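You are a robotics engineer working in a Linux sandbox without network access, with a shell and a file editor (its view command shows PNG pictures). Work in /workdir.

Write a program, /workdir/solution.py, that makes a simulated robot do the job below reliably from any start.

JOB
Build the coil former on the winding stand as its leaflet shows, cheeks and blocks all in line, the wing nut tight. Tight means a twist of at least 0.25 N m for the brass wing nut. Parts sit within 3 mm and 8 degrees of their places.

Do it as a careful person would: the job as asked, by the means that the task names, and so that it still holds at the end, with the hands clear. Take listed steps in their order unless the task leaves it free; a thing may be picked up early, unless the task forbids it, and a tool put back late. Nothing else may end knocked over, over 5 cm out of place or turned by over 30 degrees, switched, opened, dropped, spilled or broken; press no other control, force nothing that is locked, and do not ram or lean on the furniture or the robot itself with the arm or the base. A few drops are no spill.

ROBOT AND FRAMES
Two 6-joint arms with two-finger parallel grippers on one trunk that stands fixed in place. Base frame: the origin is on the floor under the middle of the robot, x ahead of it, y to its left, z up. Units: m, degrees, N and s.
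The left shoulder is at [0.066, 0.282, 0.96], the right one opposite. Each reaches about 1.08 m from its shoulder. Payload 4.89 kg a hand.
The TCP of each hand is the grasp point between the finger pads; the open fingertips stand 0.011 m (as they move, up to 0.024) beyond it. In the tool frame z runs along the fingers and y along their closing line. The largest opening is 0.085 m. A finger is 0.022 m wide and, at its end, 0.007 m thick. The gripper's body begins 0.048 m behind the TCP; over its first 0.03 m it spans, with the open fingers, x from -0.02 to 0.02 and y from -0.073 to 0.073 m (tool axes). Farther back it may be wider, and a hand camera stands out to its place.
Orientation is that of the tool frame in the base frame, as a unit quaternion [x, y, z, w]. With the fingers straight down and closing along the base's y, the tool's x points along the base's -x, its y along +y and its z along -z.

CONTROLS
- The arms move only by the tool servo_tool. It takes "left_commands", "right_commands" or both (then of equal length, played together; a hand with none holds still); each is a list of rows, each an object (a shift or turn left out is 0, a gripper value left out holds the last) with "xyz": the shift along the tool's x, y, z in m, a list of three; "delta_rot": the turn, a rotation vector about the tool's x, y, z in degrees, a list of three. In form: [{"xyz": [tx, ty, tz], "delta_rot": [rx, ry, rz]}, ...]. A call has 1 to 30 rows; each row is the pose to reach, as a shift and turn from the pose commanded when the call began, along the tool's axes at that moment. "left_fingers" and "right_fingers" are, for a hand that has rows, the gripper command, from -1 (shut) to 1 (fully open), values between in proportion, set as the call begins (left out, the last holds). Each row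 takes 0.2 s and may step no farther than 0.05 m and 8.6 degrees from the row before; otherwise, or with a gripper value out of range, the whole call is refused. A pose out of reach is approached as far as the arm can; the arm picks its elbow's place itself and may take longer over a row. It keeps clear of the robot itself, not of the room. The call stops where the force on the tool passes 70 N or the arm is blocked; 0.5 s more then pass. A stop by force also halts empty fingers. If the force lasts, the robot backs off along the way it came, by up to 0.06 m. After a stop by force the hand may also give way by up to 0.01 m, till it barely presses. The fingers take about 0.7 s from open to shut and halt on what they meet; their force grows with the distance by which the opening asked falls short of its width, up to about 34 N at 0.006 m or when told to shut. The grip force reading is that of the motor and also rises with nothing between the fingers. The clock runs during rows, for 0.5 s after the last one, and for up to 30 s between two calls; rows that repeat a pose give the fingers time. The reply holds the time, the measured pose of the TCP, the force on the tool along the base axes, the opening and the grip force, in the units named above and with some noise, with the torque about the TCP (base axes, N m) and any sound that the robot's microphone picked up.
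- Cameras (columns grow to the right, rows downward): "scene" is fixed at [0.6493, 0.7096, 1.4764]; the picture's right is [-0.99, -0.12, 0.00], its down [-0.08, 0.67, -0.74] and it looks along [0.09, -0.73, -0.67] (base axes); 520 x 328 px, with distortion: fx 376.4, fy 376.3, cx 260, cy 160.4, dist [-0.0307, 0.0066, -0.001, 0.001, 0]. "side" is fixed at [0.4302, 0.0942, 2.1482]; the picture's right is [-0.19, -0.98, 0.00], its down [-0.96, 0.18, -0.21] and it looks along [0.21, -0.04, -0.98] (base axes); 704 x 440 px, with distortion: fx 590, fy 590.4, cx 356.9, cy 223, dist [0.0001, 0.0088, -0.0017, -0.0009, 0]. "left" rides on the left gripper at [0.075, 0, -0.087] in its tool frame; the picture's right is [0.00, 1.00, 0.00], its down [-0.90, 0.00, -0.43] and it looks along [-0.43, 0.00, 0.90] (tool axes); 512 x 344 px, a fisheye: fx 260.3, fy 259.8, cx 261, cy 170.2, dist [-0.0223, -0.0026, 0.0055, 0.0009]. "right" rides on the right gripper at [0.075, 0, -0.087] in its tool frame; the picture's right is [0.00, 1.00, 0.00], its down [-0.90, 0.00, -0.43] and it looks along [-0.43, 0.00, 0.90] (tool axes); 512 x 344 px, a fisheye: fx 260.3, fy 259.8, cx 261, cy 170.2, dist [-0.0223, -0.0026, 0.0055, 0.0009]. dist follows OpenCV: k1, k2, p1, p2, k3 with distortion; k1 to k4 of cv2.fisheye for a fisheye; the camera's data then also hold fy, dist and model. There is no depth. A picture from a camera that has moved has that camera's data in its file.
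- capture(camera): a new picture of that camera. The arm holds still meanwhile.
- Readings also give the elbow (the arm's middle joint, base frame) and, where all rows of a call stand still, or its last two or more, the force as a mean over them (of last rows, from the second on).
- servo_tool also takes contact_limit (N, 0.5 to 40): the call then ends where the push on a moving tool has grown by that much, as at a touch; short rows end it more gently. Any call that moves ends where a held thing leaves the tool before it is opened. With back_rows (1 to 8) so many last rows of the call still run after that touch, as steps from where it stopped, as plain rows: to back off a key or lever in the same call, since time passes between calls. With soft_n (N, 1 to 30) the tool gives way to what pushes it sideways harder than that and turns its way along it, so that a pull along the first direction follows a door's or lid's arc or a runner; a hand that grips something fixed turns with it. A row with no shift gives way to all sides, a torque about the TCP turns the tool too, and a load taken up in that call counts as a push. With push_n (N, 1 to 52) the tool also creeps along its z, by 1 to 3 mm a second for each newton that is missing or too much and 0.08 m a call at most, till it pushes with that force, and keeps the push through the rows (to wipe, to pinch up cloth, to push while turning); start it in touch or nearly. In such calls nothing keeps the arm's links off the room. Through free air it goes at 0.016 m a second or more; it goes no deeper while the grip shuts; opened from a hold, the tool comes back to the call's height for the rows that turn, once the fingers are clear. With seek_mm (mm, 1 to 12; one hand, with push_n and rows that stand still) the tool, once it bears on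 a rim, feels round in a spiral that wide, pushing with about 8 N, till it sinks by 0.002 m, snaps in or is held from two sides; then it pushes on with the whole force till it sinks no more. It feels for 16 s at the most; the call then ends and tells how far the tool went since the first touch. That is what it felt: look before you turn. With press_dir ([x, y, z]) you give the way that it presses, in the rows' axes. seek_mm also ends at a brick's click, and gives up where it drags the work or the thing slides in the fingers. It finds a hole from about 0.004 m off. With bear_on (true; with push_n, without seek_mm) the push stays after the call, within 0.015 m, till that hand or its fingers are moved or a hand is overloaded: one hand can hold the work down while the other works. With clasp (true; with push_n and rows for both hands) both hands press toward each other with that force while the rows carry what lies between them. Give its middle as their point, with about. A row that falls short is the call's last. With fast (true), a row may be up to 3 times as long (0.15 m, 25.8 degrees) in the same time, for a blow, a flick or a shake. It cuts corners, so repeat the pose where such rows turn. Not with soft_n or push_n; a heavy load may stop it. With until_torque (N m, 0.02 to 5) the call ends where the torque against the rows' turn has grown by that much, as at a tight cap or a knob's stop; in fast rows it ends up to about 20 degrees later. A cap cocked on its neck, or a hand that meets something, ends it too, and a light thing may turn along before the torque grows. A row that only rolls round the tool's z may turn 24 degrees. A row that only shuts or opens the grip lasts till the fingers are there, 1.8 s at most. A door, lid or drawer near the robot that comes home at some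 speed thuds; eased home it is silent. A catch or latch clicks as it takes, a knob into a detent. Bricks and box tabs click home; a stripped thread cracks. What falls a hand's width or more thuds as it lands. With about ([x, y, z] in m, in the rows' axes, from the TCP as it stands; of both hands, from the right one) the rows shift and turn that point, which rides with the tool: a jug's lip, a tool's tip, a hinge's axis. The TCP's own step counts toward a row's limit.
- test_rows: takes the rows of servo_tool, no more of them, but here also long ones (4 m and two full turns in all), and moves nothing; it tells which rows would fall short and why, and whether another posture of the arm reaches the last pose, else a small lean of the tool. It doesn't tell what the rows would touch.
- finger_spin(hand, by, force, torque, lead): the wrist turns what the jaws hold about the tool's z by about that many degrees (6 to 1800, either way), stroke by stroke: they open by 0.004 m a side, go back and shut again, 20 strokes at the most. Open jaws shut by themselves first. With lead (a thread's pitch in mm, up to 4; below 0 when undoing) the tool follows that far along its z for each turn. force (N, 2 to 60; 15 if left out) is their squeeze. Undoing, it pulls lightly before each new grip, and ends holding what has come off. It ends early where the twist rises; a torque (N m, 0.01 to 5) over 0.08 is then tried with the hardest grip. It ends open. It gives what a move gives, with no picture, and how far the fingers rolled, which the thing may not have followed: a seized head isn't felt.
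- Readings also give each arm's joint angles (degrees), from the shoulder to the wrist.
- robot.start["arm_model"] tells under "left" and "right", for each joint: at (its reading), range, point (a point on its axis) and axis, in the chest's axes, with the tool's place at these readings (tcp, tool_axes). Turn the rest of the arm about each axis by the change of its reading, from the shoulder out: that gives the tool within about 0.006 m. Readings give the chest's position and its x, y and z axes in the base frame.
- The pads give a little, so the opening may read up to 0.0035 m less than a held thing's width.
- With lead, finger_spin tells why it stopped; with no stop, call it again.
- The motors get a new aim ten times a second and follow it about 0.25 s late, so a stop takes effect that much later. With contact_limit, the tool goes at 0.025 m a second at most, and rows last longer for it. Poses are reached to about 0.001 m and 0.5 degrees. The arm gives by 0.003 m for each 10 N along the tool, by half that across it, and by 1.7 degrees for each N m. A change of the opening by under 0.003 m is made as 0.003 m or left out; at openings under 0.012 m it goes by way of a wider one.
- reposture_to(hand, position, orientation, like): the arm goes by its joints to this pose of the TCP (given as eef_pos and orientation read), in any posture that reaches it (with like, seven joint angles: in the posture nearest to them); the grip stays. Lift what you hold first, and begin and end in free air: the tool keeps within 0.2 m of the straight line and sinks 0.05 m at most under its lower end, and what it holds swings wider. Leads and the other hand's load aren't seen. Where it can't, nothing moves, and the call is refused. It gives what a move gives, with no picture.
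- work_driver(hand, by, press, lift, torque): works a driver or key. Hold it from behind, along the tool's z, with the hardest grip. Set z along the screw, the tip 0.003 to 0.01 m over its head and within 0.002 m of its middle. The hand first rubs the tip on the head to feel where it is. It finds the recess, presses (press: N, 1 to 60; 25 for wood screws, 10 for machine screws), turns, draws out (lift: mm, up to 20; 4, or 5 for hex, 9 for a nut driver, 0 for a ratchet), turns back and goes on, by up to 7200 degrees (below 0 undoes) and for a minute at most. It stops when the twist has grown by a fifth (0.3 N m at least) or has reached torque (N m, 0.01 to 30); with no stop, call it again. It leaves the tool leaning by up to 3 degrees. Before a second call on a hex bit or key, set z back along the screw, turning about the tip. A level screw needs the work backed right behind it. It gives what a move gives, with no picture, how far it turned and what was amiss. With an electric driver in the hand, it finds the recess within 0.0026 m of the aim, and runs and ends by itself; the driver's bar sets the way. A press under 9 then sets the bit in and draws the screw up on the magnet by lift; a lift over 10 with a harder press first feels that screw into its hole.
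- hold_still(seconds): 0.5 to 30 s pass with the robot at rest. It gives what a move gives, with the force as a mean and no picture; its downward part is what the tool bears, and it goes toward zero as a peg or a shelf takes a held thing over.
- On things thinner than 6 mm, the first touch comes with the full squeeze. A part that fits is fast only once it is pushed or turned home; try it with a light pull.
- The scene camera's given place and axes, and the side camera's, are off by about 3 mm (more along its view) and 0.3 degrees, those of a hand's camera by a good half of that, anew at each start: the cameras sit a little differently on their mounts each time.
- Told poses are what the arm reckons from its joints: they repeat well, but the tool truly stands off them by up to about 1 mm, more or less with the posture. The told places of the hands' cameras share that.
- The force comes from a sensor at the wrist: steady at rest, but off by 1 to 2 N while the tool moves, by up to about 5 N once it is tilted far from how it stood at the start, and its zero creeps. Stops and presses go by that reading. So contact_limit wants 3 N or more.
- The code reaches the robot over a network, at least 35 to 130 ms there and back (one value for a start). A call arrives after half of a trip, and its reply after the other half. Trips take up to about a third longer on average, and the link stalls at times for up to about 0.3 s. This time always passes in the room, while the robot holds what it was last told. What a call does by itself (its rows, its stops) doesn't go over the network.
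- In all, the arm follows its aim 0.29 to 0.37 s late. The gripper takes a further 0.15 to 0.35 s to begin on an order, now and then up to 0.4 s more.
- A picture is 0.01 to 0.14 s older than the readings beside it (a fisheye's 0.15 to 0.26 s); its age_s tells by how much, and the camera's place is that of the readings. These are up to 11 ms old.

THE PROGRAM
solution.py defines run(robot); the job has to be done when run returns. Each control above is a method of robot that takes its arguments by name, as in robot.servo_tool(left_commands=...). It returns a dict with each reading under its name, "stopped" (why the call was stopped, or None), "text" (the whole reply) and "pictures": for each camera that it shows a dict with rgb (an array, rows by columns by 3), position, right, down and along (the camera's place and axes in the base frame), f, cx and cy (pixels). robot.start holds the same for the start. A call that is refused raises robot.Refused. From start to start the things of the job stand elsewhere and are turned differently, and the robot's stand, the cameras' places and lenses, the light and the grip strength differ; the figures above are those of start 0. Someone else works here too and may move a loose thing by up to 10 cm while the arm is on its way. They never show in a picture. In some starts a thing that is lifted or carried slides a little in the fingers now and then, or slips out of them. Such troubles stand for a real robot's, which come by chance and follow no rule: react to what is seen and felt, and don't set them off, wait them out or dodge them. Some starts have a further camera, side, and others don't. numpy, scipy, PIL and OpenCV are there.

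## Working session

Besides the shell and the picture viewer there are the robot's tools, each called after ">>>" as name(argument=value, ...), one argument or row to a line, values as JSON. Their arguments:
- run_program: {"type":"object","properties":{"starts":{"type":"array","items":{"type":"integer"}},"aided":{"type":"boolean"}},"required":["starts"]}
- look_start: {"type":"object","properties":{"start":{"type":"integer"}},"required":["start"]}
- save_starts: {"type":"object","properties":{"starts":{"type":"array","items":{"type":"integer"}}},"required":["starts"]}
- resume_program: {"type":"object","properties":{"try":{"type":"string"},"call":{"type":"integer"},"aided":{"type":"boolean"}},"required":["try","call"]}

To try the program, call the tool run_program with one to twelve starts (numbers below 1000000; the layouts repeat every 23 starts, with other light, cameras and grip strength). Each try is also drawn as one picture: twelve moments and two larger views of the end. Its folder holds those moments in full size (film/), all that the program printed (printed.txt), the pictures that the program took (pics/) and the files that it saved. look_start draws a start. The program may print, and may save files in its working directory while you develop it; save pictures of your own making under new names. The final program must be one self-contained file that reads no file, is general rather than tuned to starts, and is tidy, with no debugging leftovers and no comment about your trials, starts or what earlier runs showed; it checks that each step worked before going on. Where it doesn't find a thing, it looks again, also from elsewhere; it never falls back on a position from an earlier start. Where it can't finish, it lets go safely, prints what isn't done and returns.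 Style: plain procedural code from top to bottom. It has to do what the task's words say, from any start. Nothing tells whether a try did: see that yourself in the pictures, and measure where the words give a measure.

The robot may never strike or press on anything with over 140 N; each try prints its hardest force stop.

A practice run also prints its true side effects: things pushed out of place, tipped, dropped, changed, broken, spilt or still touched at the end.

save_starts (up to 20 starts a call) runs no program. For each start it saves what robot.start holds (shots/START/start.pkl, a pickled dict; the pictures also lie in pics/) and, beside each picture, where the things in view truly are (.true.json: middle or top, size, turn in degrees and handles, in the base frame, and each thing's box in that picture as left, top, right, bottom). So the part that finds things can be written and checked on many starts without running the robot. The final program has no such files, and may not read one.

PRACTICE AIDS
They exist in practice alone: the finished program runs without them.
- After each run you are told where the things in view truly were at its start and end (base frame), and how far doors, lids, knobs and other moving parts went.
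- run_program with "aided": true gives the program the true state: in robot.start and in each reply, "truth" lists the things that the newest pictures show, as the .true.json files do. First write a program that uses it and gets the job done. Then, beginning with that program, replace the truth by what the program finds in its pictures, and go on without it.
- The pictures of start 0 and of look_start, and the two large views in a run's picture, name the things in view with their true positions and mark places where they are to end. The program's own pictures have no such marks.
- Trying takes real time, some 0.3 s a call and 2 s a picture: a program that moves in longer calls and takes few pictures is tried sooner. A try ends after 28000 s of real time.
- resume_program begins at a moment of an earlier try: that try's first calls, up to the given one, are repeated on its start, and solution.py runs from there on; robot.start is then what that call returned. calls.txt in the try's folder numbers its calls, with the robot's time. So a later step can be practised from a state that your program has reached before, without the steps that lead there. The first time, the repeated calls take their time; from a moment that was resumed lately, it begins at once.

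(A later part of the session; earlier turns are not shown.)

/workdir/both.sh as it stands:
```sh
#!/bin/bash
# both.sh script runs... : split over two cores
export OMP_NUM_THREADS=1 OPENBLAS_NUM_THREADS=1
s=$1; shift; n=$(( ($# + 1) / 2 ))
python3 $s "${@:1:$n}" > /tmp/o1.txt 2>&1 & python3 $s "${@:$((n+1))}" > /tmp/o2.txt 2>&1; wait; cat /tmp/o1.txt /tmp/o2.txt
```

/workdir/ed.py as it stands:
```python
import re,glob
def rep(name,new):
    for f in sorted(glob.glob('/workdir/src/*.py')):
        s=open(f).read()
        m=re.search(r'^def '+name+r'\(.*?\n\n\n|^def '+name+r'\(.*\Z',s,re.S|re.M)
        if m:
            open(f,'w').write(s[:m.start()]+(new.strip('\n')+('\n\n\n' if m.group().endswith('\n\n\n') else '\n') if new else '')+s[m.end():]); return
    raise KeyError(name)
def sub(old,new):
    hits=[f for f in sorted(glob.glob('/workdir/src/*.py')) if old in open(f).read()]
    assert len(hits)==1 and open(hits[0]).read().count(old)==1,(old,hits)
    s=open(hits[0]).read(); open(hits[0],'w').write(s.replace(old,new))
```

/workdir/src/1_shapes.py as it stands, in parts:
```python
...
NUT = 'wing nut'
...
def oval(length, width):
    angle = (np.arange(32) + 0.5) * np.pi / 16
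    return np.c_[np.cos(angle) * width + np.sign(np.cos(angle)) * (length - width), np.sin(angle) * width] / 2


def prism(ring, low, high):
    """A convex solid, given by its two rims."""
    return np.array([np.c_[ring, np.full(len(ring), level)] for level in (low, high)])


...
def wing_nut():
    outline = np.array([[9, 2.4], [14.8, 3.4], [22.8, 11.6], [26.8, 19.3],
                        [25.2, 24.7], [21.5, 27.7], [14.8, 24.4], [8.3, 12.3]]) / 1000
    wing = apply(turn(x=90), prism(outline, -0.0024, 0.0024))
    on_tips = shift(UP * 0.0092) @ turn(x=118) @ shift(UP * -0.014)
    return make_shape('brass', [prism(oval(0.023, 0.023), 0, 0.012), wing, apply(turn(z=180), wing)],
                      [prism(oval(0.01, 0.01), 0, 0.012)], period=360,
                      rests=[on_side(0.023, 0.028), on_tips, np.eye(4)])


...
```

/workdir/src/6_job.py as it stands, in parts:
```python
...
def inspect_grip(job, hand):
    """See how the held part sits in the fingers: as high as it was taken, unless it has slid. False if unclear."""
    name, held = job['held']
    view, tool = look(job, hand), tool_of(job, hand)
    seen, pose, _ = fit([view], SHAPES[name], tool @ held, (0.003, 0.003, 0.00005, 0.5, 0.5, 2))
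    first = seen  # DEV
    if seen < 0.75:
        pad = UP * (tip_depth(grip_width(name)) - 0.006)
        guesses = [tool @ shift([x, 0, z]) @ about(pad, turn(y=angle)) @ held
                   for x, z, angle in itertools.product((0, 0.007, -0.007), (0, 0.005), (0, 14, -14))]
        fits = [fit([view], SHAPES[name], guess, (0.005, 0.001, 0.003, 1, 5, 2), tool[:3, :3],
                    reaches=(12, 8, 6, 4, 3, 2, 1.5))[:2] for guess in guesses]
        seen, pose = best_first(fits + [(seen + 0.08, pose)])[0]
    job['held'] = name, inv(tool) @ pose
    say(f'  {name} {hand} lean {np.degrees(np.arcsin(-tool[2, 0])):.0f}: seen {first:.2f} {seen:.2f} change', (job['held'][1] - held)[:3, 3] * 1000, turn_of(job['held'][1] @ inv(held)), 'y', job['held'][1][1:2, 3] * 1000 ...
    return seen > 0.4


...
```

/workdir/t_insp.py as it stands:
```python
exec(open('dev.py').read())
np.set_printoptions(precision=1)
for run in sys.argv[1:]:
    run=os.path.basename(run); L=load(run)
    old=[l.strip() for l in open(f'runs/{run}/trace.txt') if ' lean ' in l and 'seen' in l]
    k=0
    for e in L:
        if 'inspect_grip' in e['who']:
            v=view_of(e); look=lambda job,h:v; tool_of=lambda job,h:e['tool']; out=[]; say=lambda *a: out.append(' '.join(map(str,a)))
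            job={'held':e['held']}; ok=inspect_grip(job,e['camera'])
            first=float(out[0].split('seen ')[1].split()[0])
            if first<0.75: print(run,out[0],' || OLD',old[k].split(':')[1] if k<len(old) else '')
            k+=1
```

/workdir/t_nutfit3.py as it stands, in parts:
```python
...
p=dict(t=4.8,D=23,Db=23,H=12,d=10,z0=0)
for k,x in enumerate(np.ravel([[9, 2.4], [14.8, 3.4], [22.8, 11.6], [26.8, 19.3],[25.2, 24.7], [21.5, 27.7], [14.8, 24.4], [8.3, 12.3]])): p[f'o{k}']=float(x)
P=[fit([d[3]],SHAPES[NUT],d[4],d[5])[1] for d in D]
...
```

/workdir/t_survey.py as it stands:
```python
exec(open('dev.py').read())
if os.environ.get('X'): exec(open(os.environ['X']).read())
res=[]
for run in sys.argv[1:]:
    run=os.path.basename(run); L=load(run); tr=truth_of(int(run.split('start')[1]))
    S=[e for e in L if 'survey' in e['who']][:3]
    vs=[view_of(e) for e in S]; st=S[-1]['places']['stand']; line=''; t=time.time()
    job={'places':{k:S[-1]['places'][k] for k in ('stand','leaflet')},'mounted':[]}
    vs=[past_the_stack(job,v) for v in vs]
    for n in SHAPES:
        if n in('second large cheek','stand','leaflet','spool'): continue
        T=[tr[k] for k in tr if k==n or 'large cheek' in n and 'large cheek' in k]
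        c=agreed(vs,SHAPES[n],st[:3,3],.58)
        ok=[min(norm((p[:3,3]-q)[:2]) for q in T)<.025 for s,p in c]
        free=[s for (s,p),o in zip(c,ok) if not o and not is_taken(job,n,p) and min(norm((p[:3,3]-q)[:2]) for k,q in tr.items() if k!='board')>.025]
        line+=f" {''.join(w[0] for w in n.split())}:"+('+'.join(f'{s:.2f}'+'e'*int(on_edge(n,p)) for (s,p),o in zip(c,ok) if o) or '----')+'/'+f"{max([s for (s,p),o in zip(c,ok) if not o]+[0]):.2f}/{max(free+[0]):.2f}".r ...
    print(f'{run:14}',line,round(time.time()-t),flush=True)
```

```bash
cd /workdir && python3 - <<'EOF'
from ed import *
sub("""[[9, 2.4], [14.8, 3.4], [22.8, 11.6], [26.8, 19.3],""","""[[8.5, 2.4], [14.8, 3.4], [22.8, 11.6], [26.3, 18.8],""")
sub("prism(outline, -0.0024, 0.0024)","prism(outline, -0.00265, 0.00265)")
sub("[prism(oval(0.023, 0.023), 0, 0.012), wing","[prism(oval(0.0225, 0.0225), 0, 0.012), wing")
sub("[prism(oval(0.01, 0.01), 0, 0.012)], period=360","[prism(oval(0.0105, 0.0105), 0, 0.012)], period=360")
sub("    if seen < 0.75:\n        pad","    if seen < (0.62 if name == NUT else 0.75):\n        pad")
EOF
./both.sh t_insp.py runs/018_* runs/016_* runs/015_* | grep nut; ./both.sh t_thr.py runs/018_* | sed 's/stand.*| on/ on/'; ./both.sh t_survey.py runs/018_* runs/016_* runs/015_*
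```

```text
018_start2302   wing nut right lean -50: seen 0.69 0.69 change [0.  1.9 0. ] [-0.1 -0.  -0. ] y [1.6]  || OLD  seen 0.70 0.78 change [-0.2  1.9 -0.2] [-0.1 -0.   0.1] y [1.6]
018_start2304   wing nut right lean -50: seen 0.74 0.74 change [0.3 0.6 0.3] [-0.1 -0.   0. ] y [0.7]  || OLD  seen 0.73 0.81 change [0.1 0.5 0.2] [-0.1  0.   0. ] y [0.6]
018_start2308   wing nut right lean -50: seen 0.72 0.72 change [0.2 0.3 0.2] [ 0.  -0.2 -0. ] y [0.5]  || OLD  seen 0.76 0.76 change [0.1 0.1 0.1] [-0.  -0.3  0. ] y [0.3]
018_start2309   wing nut right lean -50: seen 0.72 0.72 change [0.2 0.3 0.2] [ 0.3  0.1 -0.4] y [0.5]  || OLD  seen 0.72 0.80 change [-0.   0.3 -0. ] [ 0.3  0.1 -0.3] y [0.5]
018_start2311   wing nut right lean -50: seen 0.64 0.64 change [-0.2  0.1 -0.3] [-0.4  0.1  0.4] y [0.1]  || OLD  seen 0.72 0.80 change [-0.4  0.1 -0.5] [-0.3 -0.   0.3] y [0.2]
016_start1   wing nut left lean -50: seen 0.71 0.71 change [0.8 0.  1. ] [-0.   0.2  0. ] y [0.2]  || OLD  seen 0.76 0.76 change [0.7 0.1 0.8] [-0.1  0.2  0.1] y [0.3]
015_start3   wing nut right lean -73: seen 0.66 0.66 change [-0.2  0.3 -0.6] [-0.2  0.3 -0.1] y [0.2]  || OLD  seen 0.66 0.79 change [-1.7 -0.2  1.3] [0.2 2.7 1.1] y [-0.3]
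015_start4   wing nut right lean 50: seen 0.69 0.69 change [-0.4  0.1  0.5] [ 0.  -0.3  0.1] y [0.3]  || OLD  seen 0.68 0.77 change [-1.2  0.4  1.7] [-0.1 -1.7  0.8] y [0.6]
015_start4   wing nut right lean 48: seen 0.66 0.66 change [-2.  -0.1  2.2] [ 0.  -0.1  0. ] y [0.5]  || OLD  seen 0.71 0.79 change [-2.1 -0.1  2.3] [-0.  -0.  -0.1] y [0.4]
015_start6   wing nut right lean -50: seen 0.68 0.68 change [0.5 0.  0.6] [ 0.4  0.2 -0.3] y [0.3]  || OLD  seen 0.70 0.78 change [ 0.3 -0.3  0.4] [ 0.2  0.1 -0.2] y [-0.]
018_start2301  on 
018_start2302  on 0.86/0.73@128.0 0.89/0.77@127.8 0.87/0.71@120.1 0.85/0.73@119.9 | stud 0.76 [0.02 0.07]
018_start2304  on 0.94/0.71@127.5 0.91/0.78@127.2 0.88/0.78@120.0 0.92/0.73@120.4 | stud 0.72 [-0.16 -0.16]
018_start2305  on 0.82/0.71@126.4 0.75/0.64@127.1 | stud 0.78 [ 0.42 -0.52]
018_start2307  on 0.90/0.70@127.4 0.86/0.76@126.7 0.87/0.75@118.2 0.80/0.71@120.1 | stud 0.75 [ 0.43 -0.22]
018_start2308  on 0.84/0.75@128.8 0.83/0.69@127.8 0.94/0.77@120.6 0.89/0.68@119.9 | stud 0.76 [-0.3  -0.04]
018_start2309  on 0.91/0.72@129.5 0.81/0.70@128.0 0.75/0.69@120.5 0.81/0.68@121.4 | stud 0.76 [-0.5  -0.12]
018_start2310  on 0.89/0.74@127.6 0.86/0.75@126.9 0.82/0.76@118.7 0.84/0.74@119.1 | stud 0.83 [-0.47  0.93]
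018_start2311  on 0.83/0.66@129.2 0.85/0.73@129.7 0.94/0.74@120.6 0.94/0.78@121.7 | stud 0.72 [-0.61  0.22]
018_start2312  on 0.85/0.72@127.4 0.80/0.67@127.9 0.89/0.74@119.6 0.86/0.73@118.7 | stud 0.79 [-0.21  0.28]
018_start2313  on 0.95/0.75@128.0 0.87/0.73@127.2 0.87/0.78@119.0 0.68/0.58@116.1 | stud 0.73 [-0.15  0.17]
018_start2314  on 
018_start2301   flc:1.59+1.48/.41/.09 mc:1.41/.62/.17 sc:1.45/.39/.09 lb:1.62/.41/.22 mb:1.44/.64/.44 sb:1.67/.41/.41 c:1.26+0.60/.31/.24 wn:0.88/.44/.44 b:1.33/.07/.07 bc:1.39/.45/.00 rc:1.01/.57/.10 25
018_start2302   flc:1.59+1.47/.51/.00 mc:1.64/.78/.00 sc:1.50/.42/.21 lb:1.70/.54/.25 mb:1.63/.55/.29 sb:1.70/.27/.21 c:1.64/.50/.31 wn:1.16/.38/.38 b:1.36/.05/.05 bc:1.42/.51/.00 rc:1.21/.44/.33 24
018_start2304   flc:1.59+1.33/.44/.42 mc:1.54/.64/.41 sc:1.15/.51/.23 lb:1.69/.33/.31 mb:1.44/.45/.38 sb:1.70/.36/.36 c:1.57/.26/.26 wn:1.07/.40/.40 b:1.28/.14/.14 bc:1.45/.38/.00 rc:1.10/.54/.54 24
018_start2305   flc:1.56+1.46/.57/.11 mc:1.64/.55/.43 sc:1.11/.43/.20 lb:1.48/.56/.15 mb:1.59/.54/.19 sb:1.54/.32/.20 c:1.52/.32/.24 wn:0.99/.24/.24 b:1.42/.04/.04 bc:1.45/.51/.00 rc:1.21/.51/.40 23
018_start2307   flc:1.45+1.39/.66/.33 mc:1.56/.55/.00 sc:1.31/.43/.28 lb:1.39/.41/.24 mb:1.67/.57/.41 sb:1.60/.41/.41 c:1.21/.25/.25 wn:0.90+0.09/.33/.33 b:1.44/.15/.15 bc:1.37/.43/.00 rc:0.89/.49/.32 24
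018_start2308   flc:1.52+1.51/.58/.20 mc:1.59/.57/.00 sc:1.34/.45/.32 lb:1.68/.61/.30 mb:1.74/.46/.37 sb:1.67/.57/.57 c:1.24/.26/.23 wn:1.38/.32/.32 b:1.27/.10/.10 bc:1.36/.48/.00 rc:0.99/.46/.41 24
018_start2309   flc:1.63+1.39/.49/.15 mc:1.41/.66/.17 sc:1.39/.21/.21 lb:1.65/.30/.24 mb:0.89/.36/.24 sb:1.60/.40/.40 c:1.25/.24/.24 wn:0.92/.36/.36 b:1.34/.17/.17 bc:1.34/.37/.00 rc:0.58/.66/.11 23
018_start2310   flc:1.48+1.36/.82/.00 mc:1.55/.63/.23 sc:1.39/.40/.15 lb:1.65/.47/.34 mb:1.72/.36/.29 sb:1.63/.59/.59 c:1.52/.37/.30 wn:1.11/.33/.33 b:1.39/.14/.14 bc:1.38/.41/.00 rc:0.98/.53/.20 23
018_start2311   flc:1.58+1.43/.44/.15 mc:1.51/.78/.00 sc:1.43/.50/.11 lb:1.66/.38/.23 mb:1.73/.52/.32 sb:1.67/.28/.28 c:1.50/.50/.22 wn:0.80/.31/.31 b:1.39/.06/.06 bc:1.43/.47/.00 rc:1.27/.49/.46 24
018_start2312   flc:1.62+1.53/.49/.11 mc:1.41/.68/.00 sc:1.39/.42/.22 lb:1.61/.47/.26 mb:1.62/.52/.34 sb:1.68/.32/.32 c:1.55/.25/.25 wn:0.75/.26/.26 b:1.40/.15/.15 bc:1.44/.42/.00 rc:1.13/.49/.18 24
018_start2313   flc:1.54+1.40/.56/.00 mc:1.58/.66/.00 sc:1.34/.44/.25 lb:1.71/.69/.22 mb:1.73/.68/.35 sb:1.72/.49/.37 c:1.36/.37/.37 wn:1.34/.35/.35 b:1.34/.11/.11 bc:1.45/.40/.00 rc:1.27/.49/.49 24
018_start2314   flc:1.52+1.37/.51/.00 mc:1.56/.57/.00 sc:1.38/.38/.16 lb:1.64/.56/.29 mb:1.63/.66/.24 sb:1.63/.56/.56 c:1.12/.31/.31 wn:1.15/.36/.36 b:1.25/.17/.17 bc:1.36/.48/.00 rc:1.15/.63/.30 23
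016_start1      flc:1.61+1.49/.40/.00 mc:1.39/.59/.31 sc:1.49/.41/.19 lb:1.63/.42/.19 mb:1.46/.57/.26 sb:1.69/.34/.34 c:1.61/.28/.19 wn:1.06/.37/.37 b:1.35/.08/.08 bc:1.46/.45/.00 rc:1.24/.62/.11 25
016_start2      flc:1.57+1.37/.58/.22 mc:1.34/.65/.00 sc:1.48/.49/.22 lb:1.71/.63/.30 mb:1.64/.55/.34 sb:1.65/.32/.32 c:1.26/.33/.26 wn:0.88/.43/.43 b:1.43/.04/.04 bc:1.33/.44/.00 rc:0.61/.52/.31 24
016_start5      flc:1.63+1.53/.45/.15 mc:1.67/.64/.00 sc:1.27/.29/.29 lb:1.46/.51/.25 mb:1.64/.60/.31 sb:1.64/.32/.28 c:1.52/.36/.24 wn:1.20/.27/.25 b:1.26/.05/.05 bc:1.44/.46/.00 rc:1.16/.50/.32 24
016_start7      flc:1.48+1.46/.67/.22 mc:1.58/.54/.00 sc:1.33+0.72/.39/.19 lb:1.42/.41/.26 mb:1.71/.55/.41 sb:1.63/.42/.42 c:1.34/.35/.21 wn:1.00/.46/.31 b:1.43/.09/.09 bc:1.39/.41/.00 rc:0.80/.38/.34 23
016_start8      flc:1.59+1.52/.58/.21 mc:1.62/.55/.00 sc:1.39/.29/.20 lb:1.61/.48/.15 mb:1.74/.42/.11 sb:1.67/.19/.19 c:1.29/.20/.20 wn:1.41/.28/.28 b:1.43/.07/.07 bc:1.45/.45/.00 rc:1.16/.74/.18 24
016_start9      flc:1.52+1.47/.35/.07 mc:1.37/.72/.00 sc:1.42/.32/.24 lb:1.63/.30/.14 mb:1.39/.52/.13 sb:1.68/.23/.12 c:1.58/.29/.11 wn:1.34/.44/.44 b:1.33/.12/.12 bc:1.46/.56/.00 rc:1.23/.65/.26 23
015_start15     flc:1.65+1.46/.62/.00 mc:1.61/.68/.00 sc:1.46/.54/.14 lb:1.64/.53/.23 mb:1.47/.39/.25 sb:1.62/.34/.34 c:1.52/.31/.30 wn:1.06/.27/.27 b:1.47/.11/.11 bc:1.38/.45/.00 rc:0.69/.56/.35 23
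015_start17     flc:1.53+1.46/.50/.17 mc:1.36/.67/.00 sc:1.21/.31/.31 lb:1.73/.48/.33 mb:1.48/.65/.42 sb:1.71/.54/.54 c:1.43/.30/.30 wn:1.33/.40/.40 b:1.25/.00/.00 bc:1.39/.56/.00 rc:0.77/.52/.26 23
015_start20     flc:1.40+1.18/.45/.22 mc:0.76/.59/.29 sc:1.44/.62/.44 lb:1.70/.39/.22 mb:1.43/.27/.22 sb:0.98/.40/.24 c:1.34/.49/.15 wn:1.18/.32/.32 b:0.85/.15/.15 bc:----/.84/.84 rc:----/.82/.82 23
015_start3      flc:1.09+0.72/.41/.11 mc:1.18/.57/.08 sc:1.43/.38/.34 lb:1.45/.34/.22 mb:1.49/.39/.20 sb:1.64/.31/.31 c:1.08/.36/.25 wn:1.02/.29/.29 b:1.17/.16/.16 bc:----/.83/.83 rc:----/.78/.78 23
015_start4      flc:1.58+1.39/.28/.10 mc:1.34/.52/.43 sc:1.21/.50/.22 lb:1.61/.50/.12 mb:1.45/.56/.17 sb:1.66/.34/.14 c:1.12/.42/.23 wn:1.14/.27/.27 b:1.29/.08/.08 bc:1.45/.44/.00 rc:1.19/.54/.36 24
015_start6      flc:1.49+1.43/.64/.14 mc:1.58/.57/.00 sc:1.40/.34/.26 lb:1.45/.59/.29 mb:1.65/.40/.40 sb:1.53/.40/.40 c:1.47/.45/.18 wn:1.17/.33/.33 b:0.90/.04/.04 bc:1.42/.48/.00 rc:1.02/.44/.30 23
```

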